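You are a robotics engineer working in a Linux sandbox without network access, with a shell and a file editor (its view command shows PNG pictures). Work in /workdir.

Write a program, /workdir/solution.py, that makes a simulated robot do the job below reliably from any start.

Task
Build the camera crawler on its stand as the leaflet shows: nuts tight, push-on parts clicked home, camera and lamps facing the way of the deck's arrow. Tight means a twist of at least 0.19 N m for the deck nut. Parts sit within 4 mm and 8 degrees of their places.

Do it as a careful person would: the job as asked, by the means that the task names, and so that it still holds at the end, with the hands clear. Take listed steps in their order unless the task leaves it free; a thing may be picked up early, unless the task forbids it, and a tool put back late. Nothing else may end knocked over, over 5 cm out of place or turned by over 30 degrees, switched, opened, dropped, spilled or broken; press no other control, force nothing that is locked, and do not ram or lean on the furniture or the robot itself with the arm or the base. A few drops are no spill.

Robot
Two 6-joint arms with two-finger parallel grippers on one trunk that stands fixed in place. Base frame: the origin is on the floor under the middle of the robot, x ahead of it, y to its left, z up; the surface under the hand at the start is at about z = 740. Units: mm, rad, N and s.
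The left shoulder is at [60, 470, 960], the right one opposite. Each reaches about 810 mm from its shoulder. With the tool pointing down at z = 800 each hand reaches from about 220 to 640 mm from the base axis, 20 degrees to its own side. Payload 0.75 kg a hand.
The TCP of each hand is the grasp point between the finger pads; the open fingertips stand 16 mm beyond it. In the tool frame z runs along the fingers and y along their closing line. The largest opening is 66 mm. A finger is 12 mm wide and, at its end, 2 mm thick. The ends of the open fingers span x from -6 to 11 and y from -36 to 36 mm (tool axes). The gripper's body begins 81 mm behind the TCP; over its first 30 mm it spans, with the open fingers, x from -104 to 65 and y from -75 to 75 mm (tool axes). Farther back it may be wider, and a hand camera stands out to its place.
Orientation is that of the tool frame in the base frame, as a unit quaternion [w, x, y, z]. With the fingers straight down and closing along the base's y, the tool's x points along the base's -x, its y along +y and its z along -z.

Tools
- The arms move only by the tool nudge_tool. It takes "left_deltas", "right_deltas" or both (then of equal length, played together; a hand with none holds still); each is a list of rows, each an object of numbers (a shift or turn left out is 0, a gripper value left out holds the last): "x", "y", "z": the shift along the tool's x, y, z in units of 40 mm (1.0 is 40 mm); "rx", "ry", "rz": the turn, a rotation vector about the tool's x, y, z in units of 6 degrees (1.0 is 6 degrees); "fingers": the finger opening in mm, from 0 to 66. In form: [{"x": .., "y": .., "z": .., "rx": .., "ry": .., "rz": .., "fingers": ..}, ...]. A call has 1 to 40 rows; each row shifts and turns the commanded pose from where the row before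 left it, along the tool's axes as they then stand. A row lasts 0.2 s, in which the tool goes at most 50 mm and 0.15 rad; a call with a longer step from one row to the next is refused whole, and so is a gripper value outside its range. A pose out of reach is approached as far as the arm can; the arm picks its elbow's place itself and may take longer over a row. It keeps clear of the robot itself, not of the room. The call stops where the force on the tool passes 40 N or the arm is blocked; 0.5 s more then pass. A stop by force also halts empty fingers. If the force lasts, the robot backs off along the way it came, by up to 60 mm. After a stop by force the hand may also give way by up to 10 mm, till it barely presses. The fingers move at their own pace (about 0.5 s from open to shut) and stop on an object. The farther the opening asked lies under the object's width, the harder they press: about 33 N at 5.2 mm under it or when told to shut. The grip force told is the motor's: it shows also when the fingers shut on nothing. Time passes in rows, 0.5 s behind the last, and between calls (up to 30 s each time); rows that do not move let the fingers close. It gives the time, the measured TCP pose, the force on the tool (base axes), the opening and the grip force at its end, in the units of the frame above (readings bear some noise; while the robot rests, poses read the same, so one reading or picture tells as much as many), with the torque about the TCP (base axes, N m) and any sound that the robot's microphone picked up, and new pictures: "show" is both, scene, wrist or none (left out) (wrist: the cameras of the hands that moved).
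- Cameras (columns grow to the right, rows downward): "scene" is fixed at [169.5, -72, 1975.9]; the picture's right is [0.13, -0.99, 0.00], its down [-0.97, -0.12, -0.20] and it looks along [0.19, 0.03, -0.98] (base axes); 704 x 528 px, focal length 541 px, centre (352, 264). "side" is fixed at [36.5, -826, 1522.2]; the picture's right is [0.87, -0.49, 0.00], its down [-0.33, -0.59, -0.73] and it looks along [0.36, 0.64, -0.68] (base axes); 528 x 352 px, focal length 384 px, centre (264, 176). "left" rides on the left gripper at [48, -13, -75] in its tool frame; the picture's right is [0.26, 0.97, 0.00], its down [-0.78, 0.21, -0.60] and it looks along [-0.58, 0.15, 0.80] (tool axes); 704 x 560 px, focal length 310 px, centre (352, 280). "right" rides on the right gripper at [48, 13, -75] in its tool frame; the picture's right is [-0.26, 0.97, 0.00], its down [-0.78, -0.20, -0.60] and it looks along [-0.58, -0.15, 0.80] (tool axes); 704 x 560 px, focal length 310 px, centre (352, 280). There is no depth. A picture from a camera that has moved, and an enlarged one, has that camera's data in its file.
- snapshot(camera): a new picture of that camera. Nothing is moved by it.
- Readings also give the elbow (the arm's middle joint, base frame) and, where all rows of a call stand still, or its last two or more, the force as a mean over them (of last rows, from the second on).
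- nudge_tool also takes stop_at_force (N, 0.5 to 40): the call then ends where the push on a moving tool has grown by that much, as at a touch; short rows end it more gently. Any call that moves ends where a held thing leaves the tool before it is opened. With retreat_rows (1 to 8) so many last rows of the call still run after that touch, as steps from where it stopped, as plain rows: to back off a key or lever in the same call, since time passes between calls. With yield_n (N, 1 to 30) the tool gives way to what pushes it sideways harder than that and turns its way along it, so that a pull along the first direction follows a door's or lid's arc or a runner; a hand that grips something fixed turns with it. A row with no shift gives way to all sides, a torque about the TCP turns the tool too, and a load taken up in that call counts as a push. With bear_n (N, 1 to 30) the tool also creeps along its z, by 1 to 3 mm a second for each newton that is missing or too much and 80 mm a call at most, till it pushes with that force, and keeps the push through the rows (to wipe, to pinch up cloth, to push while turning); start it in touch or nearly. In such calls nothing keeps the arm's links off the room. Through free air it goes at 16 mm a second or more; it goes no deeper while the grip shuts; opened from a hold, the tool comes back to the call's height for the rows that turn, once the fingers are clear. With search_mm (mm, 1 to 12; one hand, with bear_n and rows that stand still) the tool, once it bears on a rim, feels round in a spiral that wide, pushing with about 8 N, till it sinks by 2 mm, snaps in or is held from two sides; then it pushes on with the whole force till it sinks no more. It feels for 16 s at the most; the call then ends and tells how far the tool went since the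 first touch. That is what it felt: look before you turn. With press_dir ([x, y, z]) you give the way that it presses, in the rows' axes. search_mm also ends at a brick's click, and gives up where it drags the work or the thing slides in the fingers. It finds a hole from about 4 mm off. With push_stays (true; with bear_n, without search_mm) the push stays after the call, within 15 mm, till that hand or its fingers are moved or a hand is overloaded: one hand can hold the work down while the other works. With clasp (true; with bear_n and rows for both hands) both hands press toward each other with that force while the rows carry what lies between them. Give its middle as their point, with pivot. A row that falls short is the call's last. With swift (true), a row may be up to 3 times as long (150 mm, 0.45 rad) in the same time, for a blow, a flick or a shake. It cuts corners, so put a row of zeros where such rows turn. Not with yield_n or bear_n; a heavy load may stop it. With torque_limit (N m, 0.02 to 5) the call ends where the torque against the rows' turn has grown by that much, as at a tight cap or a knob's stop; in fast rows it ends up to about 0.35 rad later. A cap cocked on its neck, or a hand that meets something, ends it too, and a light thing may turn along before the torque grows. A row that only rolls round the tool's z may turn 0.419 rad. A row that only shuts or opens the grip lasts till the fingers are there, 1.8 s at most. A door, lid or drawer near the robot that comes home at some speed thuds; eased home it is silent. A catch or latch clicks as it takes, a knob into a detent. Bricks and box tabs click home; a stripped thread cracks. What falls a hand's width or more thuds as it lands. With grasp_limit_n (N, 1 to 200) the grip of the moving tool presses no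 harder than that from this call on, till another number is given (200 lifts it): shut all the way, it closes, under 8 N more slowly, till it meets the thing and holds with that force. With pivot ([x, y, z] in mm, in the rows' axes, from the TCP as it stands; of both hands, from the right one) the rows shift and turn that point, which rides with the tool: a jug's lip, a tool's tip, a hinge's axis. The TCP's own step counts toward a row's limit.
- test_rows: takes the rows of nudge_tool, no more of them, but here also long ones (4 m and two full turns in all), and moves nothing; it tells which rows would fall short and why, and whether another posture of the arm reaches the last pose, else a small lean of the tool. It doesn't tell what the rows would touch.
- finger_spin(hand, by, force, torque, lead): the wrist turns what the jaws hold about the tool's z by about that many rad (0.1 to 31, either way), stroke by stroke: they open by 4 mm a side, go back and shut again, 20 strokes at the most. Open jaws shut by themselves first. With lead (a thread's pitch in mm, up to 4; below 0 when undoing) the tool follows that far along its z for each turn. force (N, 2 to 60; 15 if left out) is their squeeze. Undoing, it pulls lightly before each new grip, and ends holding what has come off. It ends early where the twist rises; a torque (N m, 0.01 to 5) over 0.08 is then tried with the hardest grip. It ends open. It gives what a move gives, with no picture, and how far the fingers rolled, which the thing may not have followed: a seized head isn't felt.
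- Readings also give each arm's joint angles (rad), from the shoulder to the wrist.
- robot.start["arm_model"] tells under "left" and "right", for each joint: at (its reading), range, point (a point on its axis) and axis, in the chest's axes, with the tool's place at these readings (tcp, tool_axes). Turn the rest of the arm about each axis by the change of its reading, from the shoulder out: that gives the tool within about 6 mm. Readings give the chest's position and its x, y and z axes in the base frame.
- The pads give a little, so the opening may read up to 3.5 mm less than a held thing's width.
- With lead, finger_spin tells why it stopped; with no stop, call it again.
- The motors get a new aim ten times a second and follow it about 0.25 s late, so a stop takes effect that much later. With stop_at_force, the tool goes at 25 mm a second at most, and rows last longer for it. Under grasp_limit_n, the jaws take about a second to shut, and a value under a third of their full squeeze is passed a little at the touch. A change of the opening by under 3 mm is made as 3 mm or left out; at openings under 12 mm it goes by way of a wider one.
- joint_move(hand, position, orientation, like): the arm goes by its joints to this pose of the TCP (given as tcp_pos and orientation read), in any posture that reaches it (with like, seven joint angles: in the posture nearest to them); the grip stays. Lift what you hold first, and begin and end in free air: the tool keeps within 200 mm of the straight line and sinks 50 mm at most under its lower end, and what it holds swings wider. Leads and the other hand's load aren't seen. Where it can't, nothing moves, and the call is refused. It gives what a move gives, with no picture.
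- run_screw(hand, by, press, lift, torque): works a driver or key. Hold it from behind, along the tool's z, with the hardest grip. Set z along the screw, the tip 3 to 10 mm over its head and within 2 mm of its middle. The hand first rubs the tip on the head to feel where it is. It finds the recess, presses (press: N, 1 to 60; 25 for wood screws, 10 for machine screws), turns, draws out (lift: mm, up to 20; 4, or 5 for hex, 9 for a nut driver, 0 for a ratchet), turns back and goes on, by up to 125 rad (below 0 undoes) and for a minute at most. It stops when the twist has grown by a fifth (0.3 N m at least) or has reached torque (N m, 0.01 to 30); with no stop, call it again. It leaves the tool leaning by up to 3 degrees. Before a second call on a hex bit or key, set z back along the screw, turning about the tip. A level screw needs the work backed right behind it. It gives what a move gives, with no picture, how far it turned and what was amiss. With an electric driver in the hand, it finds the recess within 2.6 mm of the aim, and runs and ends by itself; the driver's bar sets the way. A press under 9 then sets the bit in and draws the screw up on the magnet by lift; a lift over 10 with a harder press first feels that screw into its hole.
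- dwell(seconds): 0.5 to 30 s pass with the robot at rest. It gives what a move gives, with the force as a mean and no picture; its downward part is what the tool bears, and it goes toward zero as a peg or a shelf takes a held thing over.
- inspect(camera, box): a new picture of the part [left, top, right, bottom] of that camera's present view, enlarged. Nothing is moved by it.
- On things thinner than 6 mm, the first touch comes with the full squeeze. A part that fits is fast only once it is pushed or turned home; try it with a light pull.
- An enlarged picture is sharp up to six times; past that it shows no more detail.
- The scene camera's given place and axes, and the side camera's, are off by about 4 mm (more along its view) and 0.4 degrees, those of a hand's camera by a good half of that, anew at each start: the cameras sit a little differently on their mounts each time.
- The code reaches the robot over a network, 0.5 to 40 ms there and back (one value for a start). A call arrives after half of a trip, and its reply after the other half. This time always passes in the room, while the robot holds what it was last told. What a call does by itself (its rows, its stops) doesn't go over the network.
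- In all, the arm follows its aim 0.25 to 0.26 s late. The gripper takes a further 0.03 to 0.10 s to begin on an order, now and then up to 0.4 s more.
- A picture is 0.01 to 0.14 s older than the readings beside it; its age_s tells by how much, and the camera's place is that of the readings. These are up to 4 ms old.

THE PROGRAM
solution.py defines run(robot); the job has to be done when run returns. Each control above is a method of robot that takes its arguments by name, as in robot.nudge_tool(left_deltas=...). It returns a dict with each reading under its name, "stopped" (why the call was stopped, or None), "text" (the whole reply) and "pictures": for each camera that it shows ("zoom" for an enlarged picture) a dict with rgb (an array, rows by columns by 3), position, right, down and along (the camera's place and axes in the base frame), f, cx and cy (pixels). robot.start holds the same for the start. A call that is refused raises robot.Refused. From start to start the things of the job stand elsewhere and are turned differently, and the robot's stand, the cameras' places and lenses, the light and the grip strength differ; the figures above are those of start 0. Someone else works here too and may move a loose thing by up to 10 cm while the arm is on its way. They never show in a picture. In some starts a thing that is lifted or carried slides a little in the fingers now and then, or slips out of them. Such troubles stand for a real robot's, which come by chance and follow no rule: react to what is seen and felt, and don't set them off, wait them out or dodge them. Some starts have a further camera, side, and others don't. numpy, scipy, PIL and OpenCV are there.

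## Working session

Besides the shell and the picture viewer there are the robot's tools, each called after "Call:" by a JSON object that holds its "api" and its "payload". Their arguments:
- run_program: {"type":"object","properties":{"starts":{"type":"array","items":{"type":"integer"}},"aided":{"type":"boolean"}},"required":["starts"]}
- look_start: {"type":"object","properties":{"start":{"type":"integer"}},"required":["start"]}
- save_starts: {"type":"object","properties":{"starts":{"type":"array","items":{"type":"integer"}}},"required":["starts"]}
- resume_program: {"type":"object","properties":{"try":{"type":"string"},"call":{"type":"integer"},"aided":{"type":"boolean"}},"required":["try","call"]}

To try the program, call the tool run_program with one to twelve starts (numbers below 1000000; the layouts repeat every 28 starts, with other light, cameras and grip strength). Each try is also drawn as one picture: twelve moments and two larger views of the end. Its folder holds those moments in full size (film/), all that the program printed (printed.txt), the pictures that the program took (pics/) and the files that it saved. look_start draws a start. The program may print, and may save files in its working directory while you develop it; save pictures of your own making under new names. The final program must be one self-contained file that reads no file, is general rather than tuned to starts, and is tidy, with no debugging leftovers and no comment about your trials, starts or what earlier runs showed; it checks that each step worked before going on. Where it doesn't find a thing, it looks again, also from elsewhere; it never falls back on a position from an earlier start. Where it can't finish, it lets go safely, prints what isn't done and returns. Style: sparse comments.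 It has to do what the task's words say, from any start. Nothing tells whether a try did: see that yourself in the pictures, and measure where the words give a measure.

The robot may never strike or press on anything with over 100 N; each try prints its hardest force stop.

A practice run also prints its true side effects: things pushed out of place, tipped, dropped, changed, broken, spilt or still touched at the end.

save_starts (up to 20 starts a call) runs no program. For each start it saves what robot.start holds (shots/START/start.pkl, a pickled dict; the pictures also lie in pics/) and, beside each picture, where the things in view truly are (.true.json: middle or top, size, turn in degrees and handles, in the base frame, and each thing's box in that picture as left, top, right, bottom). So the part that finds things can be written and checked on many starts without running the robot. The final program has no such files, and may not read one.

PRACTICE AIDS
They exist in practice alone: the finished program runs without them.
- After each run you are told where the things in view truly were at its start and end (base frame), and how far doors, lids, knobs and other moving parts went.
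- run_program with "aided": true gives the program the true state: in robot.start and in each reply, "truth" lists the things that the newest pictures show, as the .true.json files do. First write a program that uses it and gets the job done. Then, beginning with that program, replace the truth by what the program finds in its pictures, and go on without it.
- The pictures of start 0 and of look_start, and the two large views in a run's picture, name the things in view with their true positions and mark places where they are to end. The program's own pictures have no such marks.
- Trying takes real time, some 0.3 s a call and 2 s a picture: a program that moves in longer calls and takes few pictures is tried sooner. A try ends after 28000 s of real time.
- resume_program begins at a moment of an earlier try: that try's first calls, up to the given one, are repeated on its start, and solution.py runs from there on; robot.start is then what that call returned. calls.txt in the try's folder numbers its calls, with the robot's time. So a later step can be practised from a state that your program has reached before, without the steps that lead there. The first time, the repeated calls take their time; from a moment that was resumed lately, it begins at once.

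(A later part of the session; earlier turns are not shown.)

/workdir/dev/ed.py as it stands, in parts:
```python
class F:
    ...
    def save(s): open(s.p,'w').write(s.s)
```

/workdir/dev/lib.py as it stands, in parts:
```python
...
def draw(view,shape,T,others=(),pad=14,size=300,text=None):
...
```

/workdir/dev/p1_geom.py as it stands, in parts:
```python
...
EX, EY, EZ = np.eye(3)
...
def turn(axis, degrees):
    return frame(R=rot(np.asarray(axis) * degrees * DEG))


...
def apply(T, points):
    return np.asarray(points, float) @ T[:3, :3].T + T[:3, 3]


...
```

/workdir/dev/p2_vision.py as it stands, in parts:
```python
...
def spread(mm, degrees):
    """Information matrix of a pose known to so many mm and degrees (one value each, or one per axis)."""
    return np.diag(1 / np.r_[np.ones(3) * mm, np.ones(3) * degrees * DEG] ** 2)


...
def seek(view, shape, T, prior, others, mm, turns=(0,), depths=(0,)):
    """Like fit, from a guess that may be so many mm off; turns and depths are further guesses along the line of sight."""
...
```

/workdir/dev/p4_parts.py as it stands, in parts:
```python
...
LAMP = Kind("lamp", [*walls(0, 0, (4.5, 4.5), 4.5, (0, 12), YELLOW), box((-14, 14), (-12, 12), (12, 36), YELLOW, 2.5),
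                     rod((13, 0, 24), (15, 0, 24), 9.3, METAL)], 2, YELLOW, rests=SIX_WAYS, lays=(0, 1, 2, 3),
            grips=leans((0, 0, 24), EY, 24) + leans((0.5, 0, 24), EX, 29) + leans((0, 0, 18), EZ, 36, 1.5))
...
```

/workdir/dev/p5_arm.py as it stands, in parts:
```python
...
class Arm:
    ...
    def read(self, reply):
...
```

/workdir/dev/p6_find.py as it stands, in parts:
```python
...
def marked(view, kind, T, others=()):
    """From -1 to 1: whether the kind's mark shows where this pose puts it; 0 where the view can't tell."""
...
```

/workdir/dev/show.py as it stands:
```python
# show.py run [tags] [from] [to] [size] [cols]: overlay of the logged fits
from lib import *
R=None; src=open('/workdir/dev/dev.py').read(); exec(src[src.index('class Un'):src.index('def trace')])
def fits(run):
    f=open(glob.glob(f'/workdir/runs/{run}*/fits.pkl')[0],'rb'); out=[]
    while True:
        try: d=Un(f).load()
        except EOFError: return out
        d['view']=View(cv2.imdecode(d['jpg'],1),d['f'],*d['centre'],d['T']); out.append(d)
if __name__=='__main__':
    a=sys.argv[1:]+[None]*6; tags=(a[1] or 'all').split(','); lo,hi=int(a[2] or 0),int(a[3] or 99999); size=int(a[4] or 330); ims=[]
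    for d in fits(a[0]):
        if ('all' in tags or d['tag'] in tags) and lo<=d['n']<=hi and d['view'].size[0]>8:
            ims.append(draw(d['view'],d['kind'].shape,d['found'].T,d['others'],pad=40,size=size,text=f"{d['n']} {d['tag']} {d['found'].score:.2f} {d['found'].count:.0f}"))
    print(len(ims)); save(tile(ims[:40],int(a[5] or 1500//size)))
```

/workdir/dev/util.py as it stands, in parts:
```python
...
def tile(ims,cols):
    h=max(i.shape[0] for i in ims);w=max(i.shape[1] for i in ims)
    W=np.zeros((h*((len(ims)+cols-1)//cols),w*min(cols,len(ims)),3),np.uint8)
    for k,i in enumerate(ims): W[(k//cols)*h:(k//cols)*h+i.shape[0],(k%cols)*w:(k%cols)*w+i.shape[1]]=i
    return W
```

View /workdir/pics/m.png

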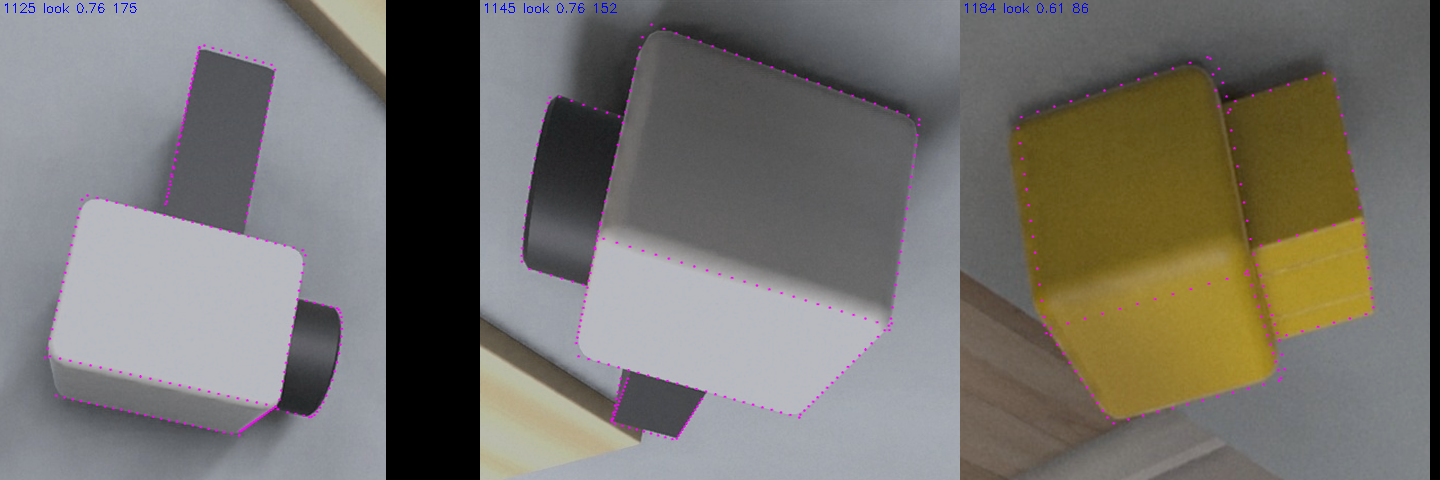

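```bash
cd /workdir/dev; cat p6_find.py
```

```text
# ---------------------------------------------------------------- finding things

AREA_LO, AREA_HI = np.array([190, -720]), np.array([900, 940])
TRUNK_FRONT, TRUNK_TOP = 174, 900
HUE = np.array([0.1, 0.17, 0.15, 0.09, 0.05, 0.13, 0.055, 0.05, 0.09, 0.04, 0.07])
LIGHT = np.array([(70, 190), (35, 140), (45, 200), (50, 170), (45, 135), (60, 185), (75, 195), (32, 105), (8, 66),
                  (178, 255), (60, 255)])


def relief(shape, T):
    """The corner cell and the heights of the shape's top on a 1 mm grid."""
    corners = apply(T, shape.corners.reshape(-1, 3))
    lo, hi = np.floor(corners.min(0)[:2]).astype(int), np.ceil(corners.max(0)[:2]).astype(int) + 1
    heights = np.full(hi - lo, TABLE, np.float32)
    for s, box_corners in zip(shape.solids, corners.reshape(-1, 8, 3)):
        a, b = np.floor(box_corners.min(0)[:2]).astype(int), np.ceil(box_corners.max(0)[:2]).astype(int) + 1
        x, y = np.mgrid[a[0]:b[0], a[1]:b[1]]
        eye, down = apply(inv(T), np.stack([x, y, np.full(x.shape, 2000)], -1)), -T[2, :3]
        slope = s.planes[:, :3] @ down + 1e-9
        t = -(eye @ s.planes[:, :3].T + s.planes[:, 3]) / slope
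        enter, leave = t[..., slope < 0].max(-1, initial=0), t[..., slope > 0].min(-1, initial=1e6)
        if s.axis:
            w = unit(s.axis[1] - s.axis[0])
            o, e = np.cross(eye - s.axis[0], w), np.cross(down, w) + 1e-6
            disc = (o @ e) ** 2 - e @ e * ((o * o).sum(-1) - s.radius ** 2)
            root = np.sqrt(np.maximum(disc, 0))
            enter, leave = np.maximum(enter, (-o @ e - root) / (e @ e)), np.minimum(leave, (root - o @ e) / (e @ e))
        patch = heights[a[0] - lo[0]:b[0] - lo[0], a[1] - lo[1]:b[1] - lo[1]]
        np.maximum(patch, np.where(enter < leave, 2000 - enter, 0), out=patch)
    return lo, heights


class Terrain:
    """The heights of things on the table, on a 1 mm grid."""

    def __init__(self, things):
        self.heights = np.full(AREA_HI - AREA_LO, TABLE, np.float32)
        self.wider = {0: self.heights}
        for thing in things:
            if thing.relief is None or not np.allclose(thing.relief[0], thing.T, atol=2e-3):
                thing.relief = thing.T, *relief(thing.shape, thing.T)
            corner, heights = thing.relief[1] - AREA_LO, thing.relief[2]
            a, b = np.maximum(corner, 0), np.minimum(corner + heights.shape, self.heights.shape)
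            if (b > a).all():
                patch, (i, j), (k, m) = self.heights[a[0]:b[0], a[1]:b[1]], a - corner, b - corner
                np.maximum(patch, heights[i:k, j:m], out=patch)

    def under(self, points, margin=0):
        if margin not in self.wider:
            disc = cv2.getStructuringElement(cv2.MORPH_ELLIPSE, (2 * margin + 1,) * 2)
            self.wider[margin] = cv2.dilate(self.heights, disc)
        return lookup(self.wider[margin], points)

    def room(self, points, margin=0):
        """How high the lowest of the points stands over what lies within the margin of it, be that the robot's trunk."""
        return (points[..., 2] - np.where(points[..., 0] < TRUNK_FRONT + margin / 2, TRUNK_TOP, self.under(points, margin))).min(-1)


def lookup(grid, points):
    cell = np.clip((points[..., :2] - AREA_LO + 0.5).astype(int), 0, np.array(grid.shape) - 1)
    return grid[cell[..., 0], cell[..., 1]]


def settled(kind, T, terrain, eye):
    """The resting pose next to T, on the line of sight from eye; None where the thing isn't lying on level ground."""
    up = min((rest[2, :3] @ S[:3, :3].T for rest in kind.rests for S in kind.twins), key=lambda u: -u @ T[2, :3])
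    if angle(up, T[2, :3]) > 14:
        return None
    middle = apply(T, kind.shape.middle)
    T = frame(middle, align(T[:3, :3] @ up, EZ)) @ frame(-middle) @ T
    points = apply(T, kind.shape.skin)
    low = points[:, 2].min()
    level = np.median(terrain.under(points[points[:, 2] < low + 1]))
    T = frame((middle - eye) * (level - low) / (middle - eye)[2]) @ T
    points = apply(T, kind.shape.skin)
    flat = np.ptp(terrain.under(points[points[:, 2] < level + 1], 2)) < 1 and terrain.room(points) > -0.5
    return T if flat and abs(level - low) < 14 else None


def paint_odds(rgb):
    """For each pixel, the log odds of each paint against the bare ground, and how much it looks like the table."""
    rgb = rgb.astype(np.float32)
    hue, light = tint(rgb), np.log(rgb.mean(-1) + 1)

    def like(centre, width, lo, hi, glare=0.0):
        centre = centre * np.clip(hue @ centre / (centre @ centre), 1 - glare, 1)[..., None]
        off = ((hue - centre) ** 2).sum(-1) / width ** 2 + (light - np.clip(light, np.log(lo), np.log(hi))) ** 2 / 0.01
        return (1 + off / 6) ** -4

    table = like(tint(TABLE_GREY), 0.035, 112, 176)
    likes = [like(TINTS[p], HUE[p], *LIGHT[p], 0.35 * (p <= GREEN)) for p in range(len(HUE))]
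    ground = table + likes[WOOD] + 0.25 * like(tint(TABLE_GREY), 0.04, 80, 120)
    odds = [np.log((a + 0.04) / ((table if p == WOOD else ground) + 0.04)) for p, a in enumerate(likes)]
    odds[METAL] = np.maximum(odds[METAL], 0.2)
    return np.clip(np.dstack(odds), -2, 2.5).astype(np.float32), table


def marked(view, kind, T, others=()):
    """From -1 to 1: whether the kind's mark shows where this pose puts it; 0 where the view can't tell."""
    if kind not in MARKS:
        return 0.0
    normal, inside, beside, _ = MARKS[kind]
    facing = unit(apply(inv(T), view.T[:3, 3]) - inside.mean(0)) @ normal
    colours = []
    for points in (inside, beside):
        c = apply(inv(view.T) @ T, points + normal)
        seen = view.shows(apply(T, points), 2) & (cast([(kind.shape, T), *others], view.T, c / c[:, 2:])[0] > c[:, 2] - 2)
        if facing < 0.12 or seen.mean() < 0.3:
            return 0.0
        colours.append(view.sample(view.pixels(apply(T, points[seen]))).mean(0) + 15)
    contrast = np.log(colours[0][0] / colours[1][0]) * (1 if kind in (BATTERY, RECEIVER) else -1)
    if kind is LAMP:
        contrast = 1.5 * (0.38 - tint(colours[0])[1])
    return float(np.clip(contrast / 0.16 - 1, -1, 1) * min(1, facing / 0.35))


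def lookalikes(kind, T):
    return [T] + [T @ S for S in (MARKS[kind].lookalikes if kind in MARKS else ())]


class Thing:
    """Something on the table; votes gather the evidence for each of its lookalike poses."""

    on_stand = None

    def __init__(self, kind, T):
        self.kind, self.shape, self.T, self.relief = kind, kind.shape, T, None
        self.votes = np.zeros(len(lookalikes(kind, T)))

    @property
    def middle(self):
        return apply(self.T, self.shape.middle)

    @property
    def sure(self):
        return self.votes[0] > self.votes[1:].max(initial=-9) + 0.75

    def vote(self, view, others=()):
        poses = lookalikes(self.kind, self.T)
        if len(poses) > 1:
            weight = min(1.0, 0.4 / view.grain(self.middle))
            self.votes += [weight * marked(view, self.kind, T, others) for T in poses]
            best = int(self.votes.argmax())
            self.T, self.votes = poses[best], np.roll(self.votes, -best)


Find = namedtuple("Find", "merit T")


class Finder:
    """Finds things in a white-balanced view, given those that are known already and points where there are none."""

    def __init__(self, view, known, ghosts=()):
        self.view, self.known = view, []
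        self.small = view.shrunk(1.8 / view.grain(view.on_level(view.size / 2, TABLE)))
        self.odds, table = paint_odds(self.small.rgb)
        v, u = np.indices(table.shape) + 0.5
        ground = self.small.on_level(np.dstack([u, v]), TABLE)[..., :2]
        self.within_reach = np.min([np.linalg.norm(ground - shoulder(side)[:2], axis=2) for side in SIDES], 0) < 770
        self.bare = ((table > 0.12) & ((ground > AREA_LO) & (ground < AREA_HI)).all(-1)).astype(np.uint8)
        labels, stats = cv2.connectedComponentsWithStats(cv2.morphologyEx(self.bare, cv2.MORPH_OPEN, np.ones((5, 5))))[1:3]
        large = (stats[:, 4] > 0.15 * stats[1:, 4].max(initial=1))[labels] & (labels > 0)
        self.top = np.zeros_like(self.bare)
        if large.any():
            cv2.fillConvexPoly(self.top, cv2.convexHull(cv2.findNonZero(large.astype(np.uint8))), 1)
        self.open = (cv2.dilate(self.top, np.ones((25, 25))) > 0) & (self.small.render(view.hidden) == ANY)
        for point in ghosts:
            self.open &= np.linalg.norm(np.dstack([u, v]) - self.small.pixels(point), axis=2) > 14
        self.rims = cv2.erode(self.top, np.ones((5, 5))) == 0
        self.odds[self.rims] *= np.where(np.arange(len(HUE)) < WOOD, 0.5, 0).astype(np.float32)
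        blue = cv2.morphologyEx((self.odds[..., BLUE] > np.where(self.rims, 0.8, 1.6)).astype(np.uint8), cv2.MORPH_CLOSE, np.ones((7, 7)))
        for contour in cv2.findContours(blue, cv2.RETR_EXTERNAL, cv2.CHAIN_APPROX_SIMPLE)[0]:
            if cv2.contourArea(contour) * 1.8 ** 2 > 6500:
                cloth = cv2.dilate(cv2.fillConvexPoly(0 * blue, cv2.convexHull(contour), 1), np.ones((7, 7))) > 0
                self.open[cloth] = self.top[cloth] = 0
        for thing in known:
            self.accept(thing)

    def ground(self):
        """Where the bare table and what stands on it are, on the terrain's grid."""
        x, y = np.mgrid[AREA_LO[0]:AREA_HI[0], AREA_LO[1]:AREA_HI[1]]
        uv = self.small.pixels(np.dstack([x, y, np.full(x.shape, TABLE)])).astype(np.float32)
        return cv2.remap(self.top, uv, None, cv2.INTER_NEAREST)

    def accept(self, thing):
        self.known.append(thing)
        covered = (self.small.render([(thing.shape, thing.T)]) != ANY).astype(np.uint8)
        if thing.kind in (RACK, BOARD):
            self.odds[covered > 0, WOOD] = 0
            line = outline(self.small, thing.shape, thing.T)
            u, v = self.small.pixels(apply(thing.T, line.points)).astype(int).T
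            covered[:] = 0
            covered[v, u] = 1
        else:
            self.open &= cv2.dilate(covered, np.ones((21, 21) if thing.kind is LEAFLET else (3, 3))) == 0
        self.rims |= cv2.dilate(covered, np.ones((5, 5))) > 0

    def reopen(self):
        """Search also where the known things don't look as they should."""
        paints = self.small.render([(t.shape, t.T) for t in self.known if t.kind not in FIXTURES] + self.view.hidden)
        odd = (paints < METAL) & (np.take_along_axis(self.odds, np.minimum(paints, METAL)[..., None], 2)[..., 0] < 0)
        odd = cv2.dilate(cv2.morphologyEx(odd.astype(np.uint8), cv2.MORPH_OPEN, np.ones((4, 4))), np.ones((9, 9))) > 0
        self.open, self.rims = self.open | odd, self.rims & ~odd

    def seeds(self, kind, most):
        """The likeliest pixels for that kind, by its key paint or else by contrast."""
        grey = np.log(self.small.rgb.mean(2, dtype=np.float32) + 10)
        if kind is NUT:
            signal = np.abs(grey - cv2.GaussianBlur(grey, (0, 0), 3)) * ~self.rims * self.within_reach
        else:
            signal = np.maximum(self.odds[..., kind.key], 0)
        size = {WHEEL: 7, CAMERA: 5, BAR: 3, ANTENNA: 3}.get(kind, kind.shape.reach / 6)
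        signal = cv2.GaussianBlur(signal * self.open, (0, 0), size)
        found, first = [], signal.max()
        while len(found) < most and signal.max() > 0.25 * first:
            found.append(cv2.minMaxLoc(signal)[3])
            cv2.circle(signal, found[-1], int(3.2 * size), 0, -1)
        return np.array(found).reshape(-1, 2) + 0.5

    def support(self, kind, T):
        """From 0 to 1: how well the paints are where this pose puts them."""
        paints = self.small.render([(kind.shape, T)])
        v, u = np.nonzero(paints != ANY)
        return float((self.odds[v, u, paints[v, u]] * self.open[v, u]).sum()) * self.small.grain(T[:3, 3]) ** 2

    def guesses(self, kind, seed):
        """Poses near the seed, best first, from matching the kind's silhouettes in paint."""
        reach, middle = kind.shape.reach, self.small.on_level(seed, TABLE + 15)
        k = max(1, round(min(reach / 16, 9) / self.small.grain(middle)))
        r = int(1.15 * reach / self.small.grain(middle) / k) + 1
        paints = np.unique(kind.shape.paint)
        corner = seed.astype(int) - 2 * r * k
        v, u = (np.clip(corner[i] + np.arange(4 * r * k), 0, self.small.size[i] - 1) for i in (1, 0))
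        window = self.odds[np.ix_(v, u, paints)] * self.open[np.ix_(v, u)][..., None]
        window = window.reshape(4 * r, k, 4 * r, k, -1).mean((1, 3))
        lens = View(np.zeros((2 * r, 2 * r, 3)), self.small.f / k, *((self.small.centre - corner) / k - r), self.small.T)
        yaws = range(-24, 25, 6) if kind in FIXTURES else range(0, 360, 15)
        found = []
        for n, rest in enumerate(kind.rests):
            ground = self.small.on_level(seed, TABLE + 4 + apply(rest, kind.shape.middle)[2]) * (1, 1, 0) + (0, 0, TABLE + 4)
            tried = []
            for yaw in yaws:
                T = frame(ground) @ turn(EZ, yaw) @ rest
                if tried and (np.abs((T @ kind.twins)[:, None, :3, :3] - tried).max((2, 3)) < 0.02).any():
                    continue
                tried.append(T[:3, :3])
                mask = (lens.render([(kind.shape, T)])[..., None] == paints).astype(np.float32)
                _, best, _, at = cv2.minMaxLoc(cv2.matchTemplate(window, mask, cv2.TM_CCORR))
                c = apply(T, kind.shape.middle)
                found.append(Find(best * (1 - 0.01 * n), frame(lens.on_level(lens.pixels(c) + at - r, c[2]) - c) @ T))
        return sorted(found, key=lambda f: -f.merit)

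    def lay(self, kind, T, terrain):
        """The pose slid along the line of sight till it lies on the terrain."""
        for _ in range(2):
            sight, points = apply(T, kind.shape.middle) - self.view.T[:3, 3], apply(T, kind.shape.skin)
            sunk = np.sort(terrain.under(points) - points[:, 2])[-4] if kind not in FIXTURES else TABLE - T[2, 3]
            T = frame(sight * sunk / sight[2]) @ T
        return T

    def refine(self, kind, T, mm):
        others = [(t.shape, t.T) for t in self.known if t.kind not in FIXTURES and norm(t.middle - T[:3, 3]) < 250]
        flat = kind in (*FIXTURES, STAND)
        prior = spread((15, 15, 0.1), (0.05, 0.05, 8)) if flat else spread((10, 10, 2), 3 if kind is NUT else 9)
        return seek(self.view.shrunk(kind.shape.reach / 150 / self.view.grain(T[:3, 3])), kind.shape, T, prior, others + self.view.hidden, mm,
                    (-5, 0, 5) if kind in (STAND, CHASSIS, DECK) else (0,))

    def shortlist(self, kind, count, thorough):
        """Rough poses that are worth fitting."""
        if kind is NUT:
            places = [frame(self.small.on_level(seed, TABLE + 20) - (0, 0, 20)) for seed in self.seeds(kind, count + 4)]
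            ways = [kind.rests[0], kind.rests[2]] + [S @ kind.rests[1] for S in spins(20) if thorough]
            return [T @ way for T in places for way in ways]
        seeds = self.seeds(kind, count + (kind is RACK if kind in FIXTURES else 3 + 3 * thorough))
        if kind is RACK:
            seeds = sorted(seeds, key=lambda seed: self.small.on_level(seed, TABLE)[1])[:1]
        pools = [self.guesses(kind, seed) for seed in seeds]
        poses = []
        for pool in pools:
            picked = []
            for merit, T in pool:
                if merit < max(0.75 * pool[0].merit, 0.35 * max(p[0].merit for p in pools)) or len(picked) > len(kind.rests):
                    break
                if all(norm(gap(kind.twin_near(T, S), S) * (1, 1, 1, 50, 50, 50)) > 20 for S in picked):
                    picked.append(T)
            poses += picked
        return poses

    def take(self, kind, count, poses, mm, lenient=False):
        """Fit the poses and accept up to count of them."""
        pool, things = [], []
        for T in poses:
            F = self.refine(kind, T, mm)
            least = (0.12 if kind in FIXTURES else 0.58 if kind is NUT else 0.3) * (0.7 if lenient else 1)
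            if F.score > least:
                merit = (F.score - 0.8 * least) * F.count * (1 if kind is NUT else self.support(kind, F.T))
                pool += [Find(merit * (1 + 0.45 * marked(self.view, kind, S)), S) for S in lookalikes(kind, F.T)]
        for merit, T in sorted(pool, key=lambda f: -f.merit):
            thing = Thing(kind, T)
            uv = self.small.pixels(apply(T, kind.shape.skin)).clip(0, self.small.size - 1).astype(int)
            if len(things) < count and merit > 0.3 * max(f.merit for f in pool) > 0 and (kind in FIXTURES or self.open[uv[:, 1], uv[:, 0]].mean() > 0.5):
                things.append(thing)
                self.accept(thing)
        return things

    def find(self, kind, count):
        """Up to count new things of that kind."""
        fixtures = [t for t in self.known if t.kind in FIXTURES]
        places = [t.T @ T for t in fixtures if t.kind is RACK for T in RACK_PLACES.get(kind, ())]
        places = [T for T in places if all(t.kind is not kind or norm(t.T[:3, 3] - T[:3, 3]) > 15 for t in self.known)]
        things = self.take(kind, count, places, 5)
        terrain = Terrain([t for t in self.known if t.kind in (*FIXTURES, STAND) or t.on_stand is not None])
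        for thorough in (False, False, True):
            if len(things) < count:
                poses = [self.lay(kind, T, terrain) for T in self.shortlist(kind, count - len(things), thorough)]
                things += self.take(kind, count - len(things), poses, 10 + kind.shape.reach / 15, thorough)
        for thing in things if kind not in FIXTURES else ():
            T = settled(kind, thing.T, terrain, self.view.T[:3, 3])
            thing.T = thing.T if T is None else T
        return things
```

```bash
cd /workdir/dev; cat > t34.py <<'E'
from show import *
np.set_printoptions(precision=2, suppress=True, linewidth=200)
ims=[]
for run in ('035_start1009','035_start1028','035_start1020','034_start12'):
  for d in fits(run):
    if d['kind'] is LAMP and d['tag'] in('look','held'):
        v=d['view']; out=[]
        for a in (0,90,180,270):
            T=d['found'].T@turn(EZ,a); f=seek(v,LAMP.shape,T,spread(4,3),d['others'],4,depths=(-4,0,4)); out.append(f)
        print(run[-4:],d['n'],d['tag'],np.array([f.score for f in out]),'marks',np.array([marked(v,LAMP,d['found'].T@turn(EZ,a),d['others']) for a in (0,90,180,270)]),'low',np.array([apply(f.T,LAMP.shape.skin)[:,2].min() for f in out[:2]]).round(1) if d['tag']=='look' else '',d['found'].T[2,:3].round(1))
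        if d['n']==1184: ims+=[draw(v,LAMP.shape,f.T,d['others'],pad=30,size=370) for f in out]
save(tile(ims,4))
E
python3 t34.py
```

```text
1009 46 look [0.71 0.36 0.7  0.43] marks [ 0. -1.  0.  0.] low [739.  734.8] [-0.  1. -0.]
1009 48 look [0.76 0.53 0.61 0.69] marks [ 0. -1. -1.  0.] low [737.8 737.7] [ 0.  1. -0.]
1009 50 look [0.69 0.34 0.68 0.44] marks [ 0. -1.  0.  0.] low [738.7 733.8] [ 0.  1. -0.]
1009 60 held [0.56 0.33 0.54 0.42] marks [ 0. -1.  0.  0.] low  [ 0.  1. -0.]
1009 62 held [0.7  0.38 0.69 0.47] marks [ 0. -1.  0.  0.] low  [-0.  1.  0.]
1009 71 look [0.77 0.38 0.7  0.49] marks [ 0. -1.  0.  0.] low [739.1 735.7] [-0.  1.  0.]
1009 81 held [0.53 0.39 0.47 0.23] marks [0. 0. 0. 0.] low  [-0.  1.  0.]
1009 83 held [0.53 0.34 0.45 0.33] marks [0. 0. 0. 0.] low  [-0.  0.  1.]
1028 1184 look [0.58 0.76 0.47 0.59] marks [ 0.  0. -1. -1.] low [734.8 738.9] [-1.  0. -0.]
1020 66 look [0.69 0.34 0.61 0.45] marks [ 0. -1.  0.  0.] low [739.1 734.3] [-0.  1. -0.]
1020 68 look [0.75 0.58 0.59 0.75] marks [ 0. -1. -1.  0.] low [737.4 736.9] [0. 1. 0.]
1020 70 look [0.69 0.34 0.66 0.43] marks [ 0. -1.  0.  0.] low [737.3 732.2] [ 0.  1. -0.]
1020 83 held [0.57 0.34 0.56 0.4 ] marks [ 0. -1.  0.  0.] low  [-0.  1.  0.]
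1020 85 held [0.68 0.39 0.68 0.49] marks [ 0.   -0.79  0.    0.  ] low  [-0.  1. -0.]
1020 96 look [0.73 0.36 0.66 0.46] marks [ 0. -1.  0.  0.] low [739.9 735.2] [0. 1. 0.]
1020 109 held [0.68 0.4  0.65 0.5 ] marks [ 0. -1.  0.  0.] low  [0. 1. 0.]
1020 111 held [0.71 0.39 0.68 0.49] marks [ 0. -1.  0.  0.] low  [ 0.  1. -0.]
rt12 964 look [0.65 0.35 0.62 0.44] marks [ 0. -1.  0.  0.] low [738.2 735.6] [ 0.  1. -0.]
rt12 975 held [0.48 0.39 0.45 0.22] marks [0. 0. 0. 0.] low  [-0.  1.  0.]
rt12 977 held [0.49 0.3  0.44 0.33] marks [0. 0. 0. 0.] low  [-0. -0.  1.]
rt12 986 look [0.68 0.46 0.6  0.42] marks [0.61 0.   0.   0.  ] low [736.4 737.8] [-0.  0.  1.]
rt12 997 held [0.54 0.37 0.52 0.36] marks [1. 0. 0. 0.] low  [ 0. -0.  1.]
rt12 999 held [0.52 0.33 0.5  0.33] marks [1. 0. 0. 0.] low  [-0.  0.  1.]
rt12 1005 held [0.52 0.29 0.46 0.31] marks [1. 0. 0. 0.] low  [ 0. -0.  1.]
rt12 1011 held [0.55 0.38 0.51 0.41] marks [1. 0. 0. 0.] low  [-0. -0.  1.]
rt12 1022 look [0.53 0.33 0.42 0.45] marks [ 0. -1.  0.  0.] low [748.3 746.6] [0. 1. 0.]
rt12 1024 look [0.5  0.36 0.4  0.47] marks [ 0. -1. -1.  0.] low [747.6 746.2] [-0.  1. -0.]
rt12 1026 look [0.54 0.3  0.51 0.43] marks [ 0. -1.  0.  0.] low [748.2 746.9] [-0.  1.  0.]
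rt12 1035 held [0.57 0.29 0.56 0.4 ] marks [ 0. -1.  0.  0.] low  [0. 1. 0.]
rt12 1037 held [0.58 0.32 0.61 0.45] marks [ 0. -1.  0.  0.] low  [0. 0. 1.]
rt12 1047 look [0.7  0.45 0.62 0.44] marks [0.61 0.   0.   0.  ] low [736.5 737.7] [0. 0. 1.]
rt12 1057 held [0.52 0.34 0.51 0.34] marks [1. 0. 0. 0.] low  [ 0. -0.  1.]
rt12 1059 held [0.51 0.33 0.47 0.34] marks [1. 0. 0. 0.] low  [-0.  0.  1.]
rt12 1065 held [0.58 0.38 0.53 0.38] marks [1. 0. 0. 0.] low  [0. 0. 1.]
rt12 1072 held [0.6  0.38 0.56 0.38] marks [1. 0. 0. 0.] low  [-0. -0.  1.]
```

View /workdir/pics/m.png

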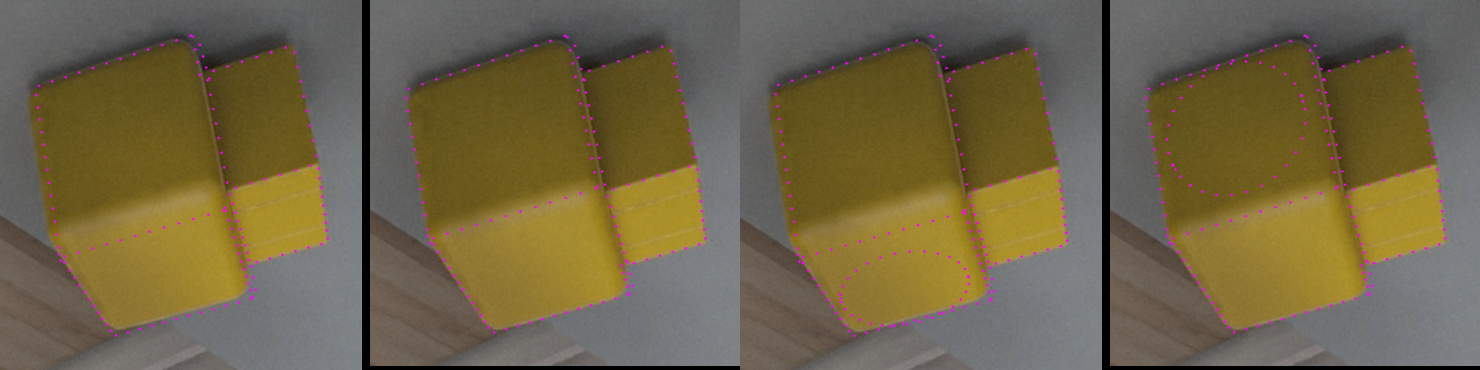

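```bash
cd /workdir/dev; cat > t35.py <<'E'
from show import *
import re
np.set_printoptions(precision=1, suppress=True, linewidth=200)
rows=[]
for run in ('035_start1009','035_start1028','035_start1020','035_start1013','034_start12'):
  log=open(glob.glob(f'/workdir/runs/{run}*/log.txt')[0]).read(); P={int(n):np.array(g.split(),float) for n,g in re.findall(r'\[(\d+)\] pinch \S+ \S+ \[([^\]]*)\]',log)}
  last=None
  for d in fits(run):
    if d['tag']=='look': last=d
    elif d['tag']=='held' and last and last['kind'] is d['kind'] and d['found'].score>.45:
        sh=d['kind'].shape; v=last['view']; T=last['found'].T
        f=seek(v,sh,T,spread(6,(.5,.5,3)),last['others'],4,depths=(-4,0,4)); free=apply(f.T,sh.middle)-apply(T,sh.middle)
        held=apply(d['found'].T,sh.middle)-apply(d['before'],sh.middle)+P[max(n for n in P if n<d['n'])][:3]
        rows.append([*free,*held]); print(run[-4:],d['n'],d['kind'].name[:8],f"{last['found'].score:.2f} {f.score:.2f}",'free',free,'held',held,T[:2,3].round()); last=None
    elif d['tag']=='held': last=None
r=np.array(rows); print('rms level',np.sqrt((r[:,3:]**2).mean(0)),'rms free',np.sqrt(((r[:,3:]-r[:,:3])**2).mean(0)),'half',np.sqrt(((r[:,3:]-r[:,:3]/2)**2).mean(0)), r.mean(0))
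E
python3 t35.py | cut -c1-110
```

```text
1009 60 lamp 0.70 0.70 free [ 0.2  0.1 -0.8] held [-0.2  1.  -0.7] [ 439. -118.]
1009 81 lamp 0.74 0.76 free [-0.  -0.6 -0.4] held [-0.6  1.4  0.9] [ 262. -140.]
1009 105 deck nut 0.84 0.86 free [ 0.3  0.3 -1.1] held [ 1.1  0.6 -0.3] [ 358. -105.]
1009 128 mast cam 0.80 0.80 free [-0. -0.  0.] held [0.4 0.4 0.2] [ 657. -397.]
1009 151 mast cam 0.74 0.75 free [ 0.  -0.1 -0.3] held [-0.2 -0.1  0. ] [284.  63.]
1009 251 chassis 0.74 0.74 free [ 0. -0.  0.] held [0.1 0.5 0.1] [389. 455.]
1009 288 wheel un 0.68 0.67 free [ 0.2 -0.   0.3] held [ 0.9 -0.2  3.9] [ 588. -297.]
1009 404 wheel un 0.63 0.59 free [-0.   0.  -0.1] held [ 0.7 -0.3  2.9] [ 495. -283.]
1009 445 battery 0.94 0.94 free [-0.   0.   0.1] held [0.3 0.2 0.1] [370. 259.]
1009 478 bumper 0.77 0.83 free [ 0.1 -0.  -2.4] held [ 0.   0.2 -3.1] [ 526. -504.]
1009 571 bumper 0.62 0.66 free [-0.  -0.   0.1] held [ 0.  -0.1 -1.9] [ 298. -325.]
1028 61 deck nut 0.85 0.85 free [ 0.2  0.1 -0.5] held [-0.4  0.7  0.4] [356. -80.]
1028 139 mast cam 0.76 0.79 free [-0.  -0.1 -0.5] held [ 0.4 -0.9 -0.7] [321. -28.]
1028 235 chassis 0.76 0.77 free [ 0.  0. -0.] held [ 1.  -0.2  0.1] [447. 455.]
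1028 275 wheel un 0.69 0.64 free [ 0.  0. -0.] held [0.4 1.  3.7] [ 548. -290.]
1028 323 wheel un 0.57 0.56 free [-0.  -0.  -0.1] held [0.  0.4 2.8] [ 588. -501.]
1028 357 wheel un 0.57 0.56 free [ 0.  -0.  -0.2] held [0.  1.4 3.7] [ 628. -309.]
1028 400 wheel un 0.65 0.63 free [-0.  -0.  -0.1] held [-1.2  1.1  1.7] [ 640. -202.]
1028 444 battery 0.94 0.93 free [-0.   0.   0.1] held [0.6 0.1 0.2] [414. 257.]
1028 479 bumper 0.62 0.56 free [ 0.  -0.  -0.4] held [ 0.6 -0.7 -2.5] [ 386. -359.]
1028 538 bumper 0.60 0.58 free [-1.4  1.4 -1.6] held [-0.6  2.2 -1.9] [ 461. -501.]
1028 612 deck 0.60 0.55 free [-0.  -0.   0.1] held [-0.4 -0.4 -0.2] [551. 248.]
1028 727 deck 0.62 0.57 free [-0.  0. -0.] held [-1.  -0.2  0.5] [551. 251.]
1028 762 deck nut 0.83 0.84 free [ 0.1  0.  -0.3] held [0.8 0.4 0.3] [ 358. -265.]
1028 899 deck nut 0.71 0.73 free [-0.2 -0.   0.7] held [-0.1 -0.2 -0. ] [ 302. -403.]
1028 933 deck nut 0.80 0.78 free [ 0.1 -0.1 -0.5] held [-0.8 -0.5  0.9] [ 298. -405.]
1028 968 deck nut 0.73 0.73 free [-0.1  0.   0.2] held [ 1.1 -0.6  1. ] [ 433. -555.]
1028 1100 receiver 0.81 0.76 free [-0.  -0.   0.1] held [ 0.4 -1.2  0.3] [326. 289.]
1028 1158 mast cam 0.76 0.77 free [ 0.1 -0.  -0.2] held [ 0.8 -0.   1.3] [637. 480.]
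1020 55 antenna 0.77 0.69 free [ 0. -0. -0.] held [ 1.8 -0.3 -1. ] [ 384. -136.]
1020 83 lamp 0.71 0.69 free [ 0.  -0.  -0.1] held [2.3 0.2 1.8] [493. -51.]
1020 109 lamp 0.71 0.74 free [-0.  0. -0.] held [ 0.2 -0.5  0.5] [301. -91.]
1020 132 deck nut 0.87 0.87 free [ 0.1  0.1 -0.5] held [0.6 1.5 0.5] [315.   6.]
1020 157 mast cam 0.83 0.83 free [-0. -0.  0.] held [0.4 0.4 0.5] [ 377. -465.]
1020 181 mast cam 0.78 0.78 free [-0.  0. -0.] held [ 0.9 -0.   0.5] [259. -11.]
1020 451 chassis 0.79 0.79 free [ 0. -0.  0.] held [ 0.1 -0.3 -0.1] [514. 470.]
1020 496 wheel un 0.69 0.67 free [-0.  0. -0.] held [1.5 1.1 3.3] [ 584. -240.]
1020 557 wheel un 0.66 0.68 free [ 0.2 -0.2 -0.4] held [-1.4  0.4  3.2] [ 587. -152.]
1020 593 wheel un 0.68 0.66 free [-0.   0.  -0.1] held [0.  0.8 3.3] [ 496. -150.]
1020 632 wheel un 0.64 0.62 free [ 0.  -0.  -0.3] held [-0.7 -0.2 -0.1] [ 496. -239.]
1020 668 battery 0.86 0.85 free [-0.   0.   0.2] held [0.1 0.6 0.3] [358. 345.]
1020 771 bumper 0.73 0.74 free [ 0.4 -0.1 -2.1] held [ 1.1 -0.7 -2.7] [ 660. -438.]
1013 61 deck nut 0.87 0.88 free [ 0.2 -0.1 -0.6] held [ 0.4 -0.5 -0.7] [412.  49.]
1013 85 deck nut 0.86 0.87 free [ 0.2  0.1 -0.7] held [ 1.   0.1 -1.3] [422. -12.]
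rt12 229 chassis 0.81 0.81 free [0. 0. 0.] held [ 0.2  0.3 -0.2] [515. 468.]
rt12 293 wheel un 0.66 0.65 free [ 0.  -0.  -0.3] held [-1.2 -0.3  0.9] [ 496. -240.]
rt12 332 wheel un 0.66 0.66 free [-0.  -0.  -0.1] held [-0.1  0.5  0.3] [ 586. -240.]
rt12 367 wheel un 0.59 0.54 free [-0.1 -0.1 -0.6] held [ 0.6 -0.4  0.9] [ 469. -491.]
rt12 406 wheel un 0.53 0.54 free [ 0.5 -0.2 -1.3] held [-0.2  0.4 -0. ] [ 586. -151.]
rt12 425 wheel un 0.73 0.71 free [-0.7 -0.1  0.1] held [ 1.9 -1.8  2.8] [ 455. -504.]
rt12 465 battery 0.93 0.92 free [ 0. -0. -0.] held [ 0.9 -0.3 -0.2] [382. 390.]
rt12 501 bumper 0.80 0.80 free [ 0.1  0.1 -0.7] held [ 0.1  1.1 -1.6] [492. 647.]
rt12 535 bumper 0.72 0.72 free [ 0.3 -0.1 -1.3] held [ 1.1  0.1 -2.1] [ 660. -438.]
rt12 571 deck 0.61 0.55 free [-0.  0. -0.] held [-0.2  0.7  0.1] [502. 256.]
rt12 609 deck nut 0.71 0.73 free [-0.2  0.1  0.6] held [1.2 0.3 0.2] [ 389. -311.]
rt12 743 deck nut 0.78 0.78 free [ 0.1  0.1 -0.4] held [ 1.2 -0.2  0.6] [ 334. -155.]
rt12 876 receiver 0.69 0.68 free [0.2 0.1 1.4] held [-0.5 -0.3  1.6] [354. 168.]
rt12 931 mast cam 0.79 0.79 free [ 0. -0. -0.] held [0.7 0.5 1.1] [ 377. -466.]
rt12 975 lamp 0.59 0.64 free [-0.5  1.6 -1. ] held [ 1.6 -1.3  0.8] [ 519. -427.]
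rt12 997 lamp 0.61 0.66 free [ 0.2 -0.3 -2. ] held [ 0.7  0.  -1.2] [ 526. -444.]
rt12 1035 lamp 0.57 0.53 free [-0.   0.2 -0.5] held [ 0.7 -0.7  1.2] [ 313. -322.]
rt12 1057 lamp 0.63 0.69 free [ 0.3 -0.4 -2.2] held [ 1.9  0.2 -1.3] [ 525. -444.]
rt12 1095 antenna 0.71 0.62 free [0. 0. 0.] held [ 1.4  0.5 -0.8] [ 384. -188.]
rt12 1137 antenna 0.78 0.73 free [-0.1 -0.  -0.3] held [ 0.5 -0.7 -0. ] [ 385. -137.]
rt12 1174 roll bar 0.75 0.71 free [ 0.1 -0.1 -2. ] held [1.  0.  0.4] [ 467. -360.]
rt12 1304 roll bar 0.75 0.73 free [ 0.2 -0.1 -2. ] held [ 0.2  0.4 -0.2] [ 468. -314.]
rms level [0.9 0.7 1.6] rms free [0.9 0.8 1.5] half [0.9 0.7 1.5] [ 0.   0.  -0.4  0.4  0.1  0.4]
```

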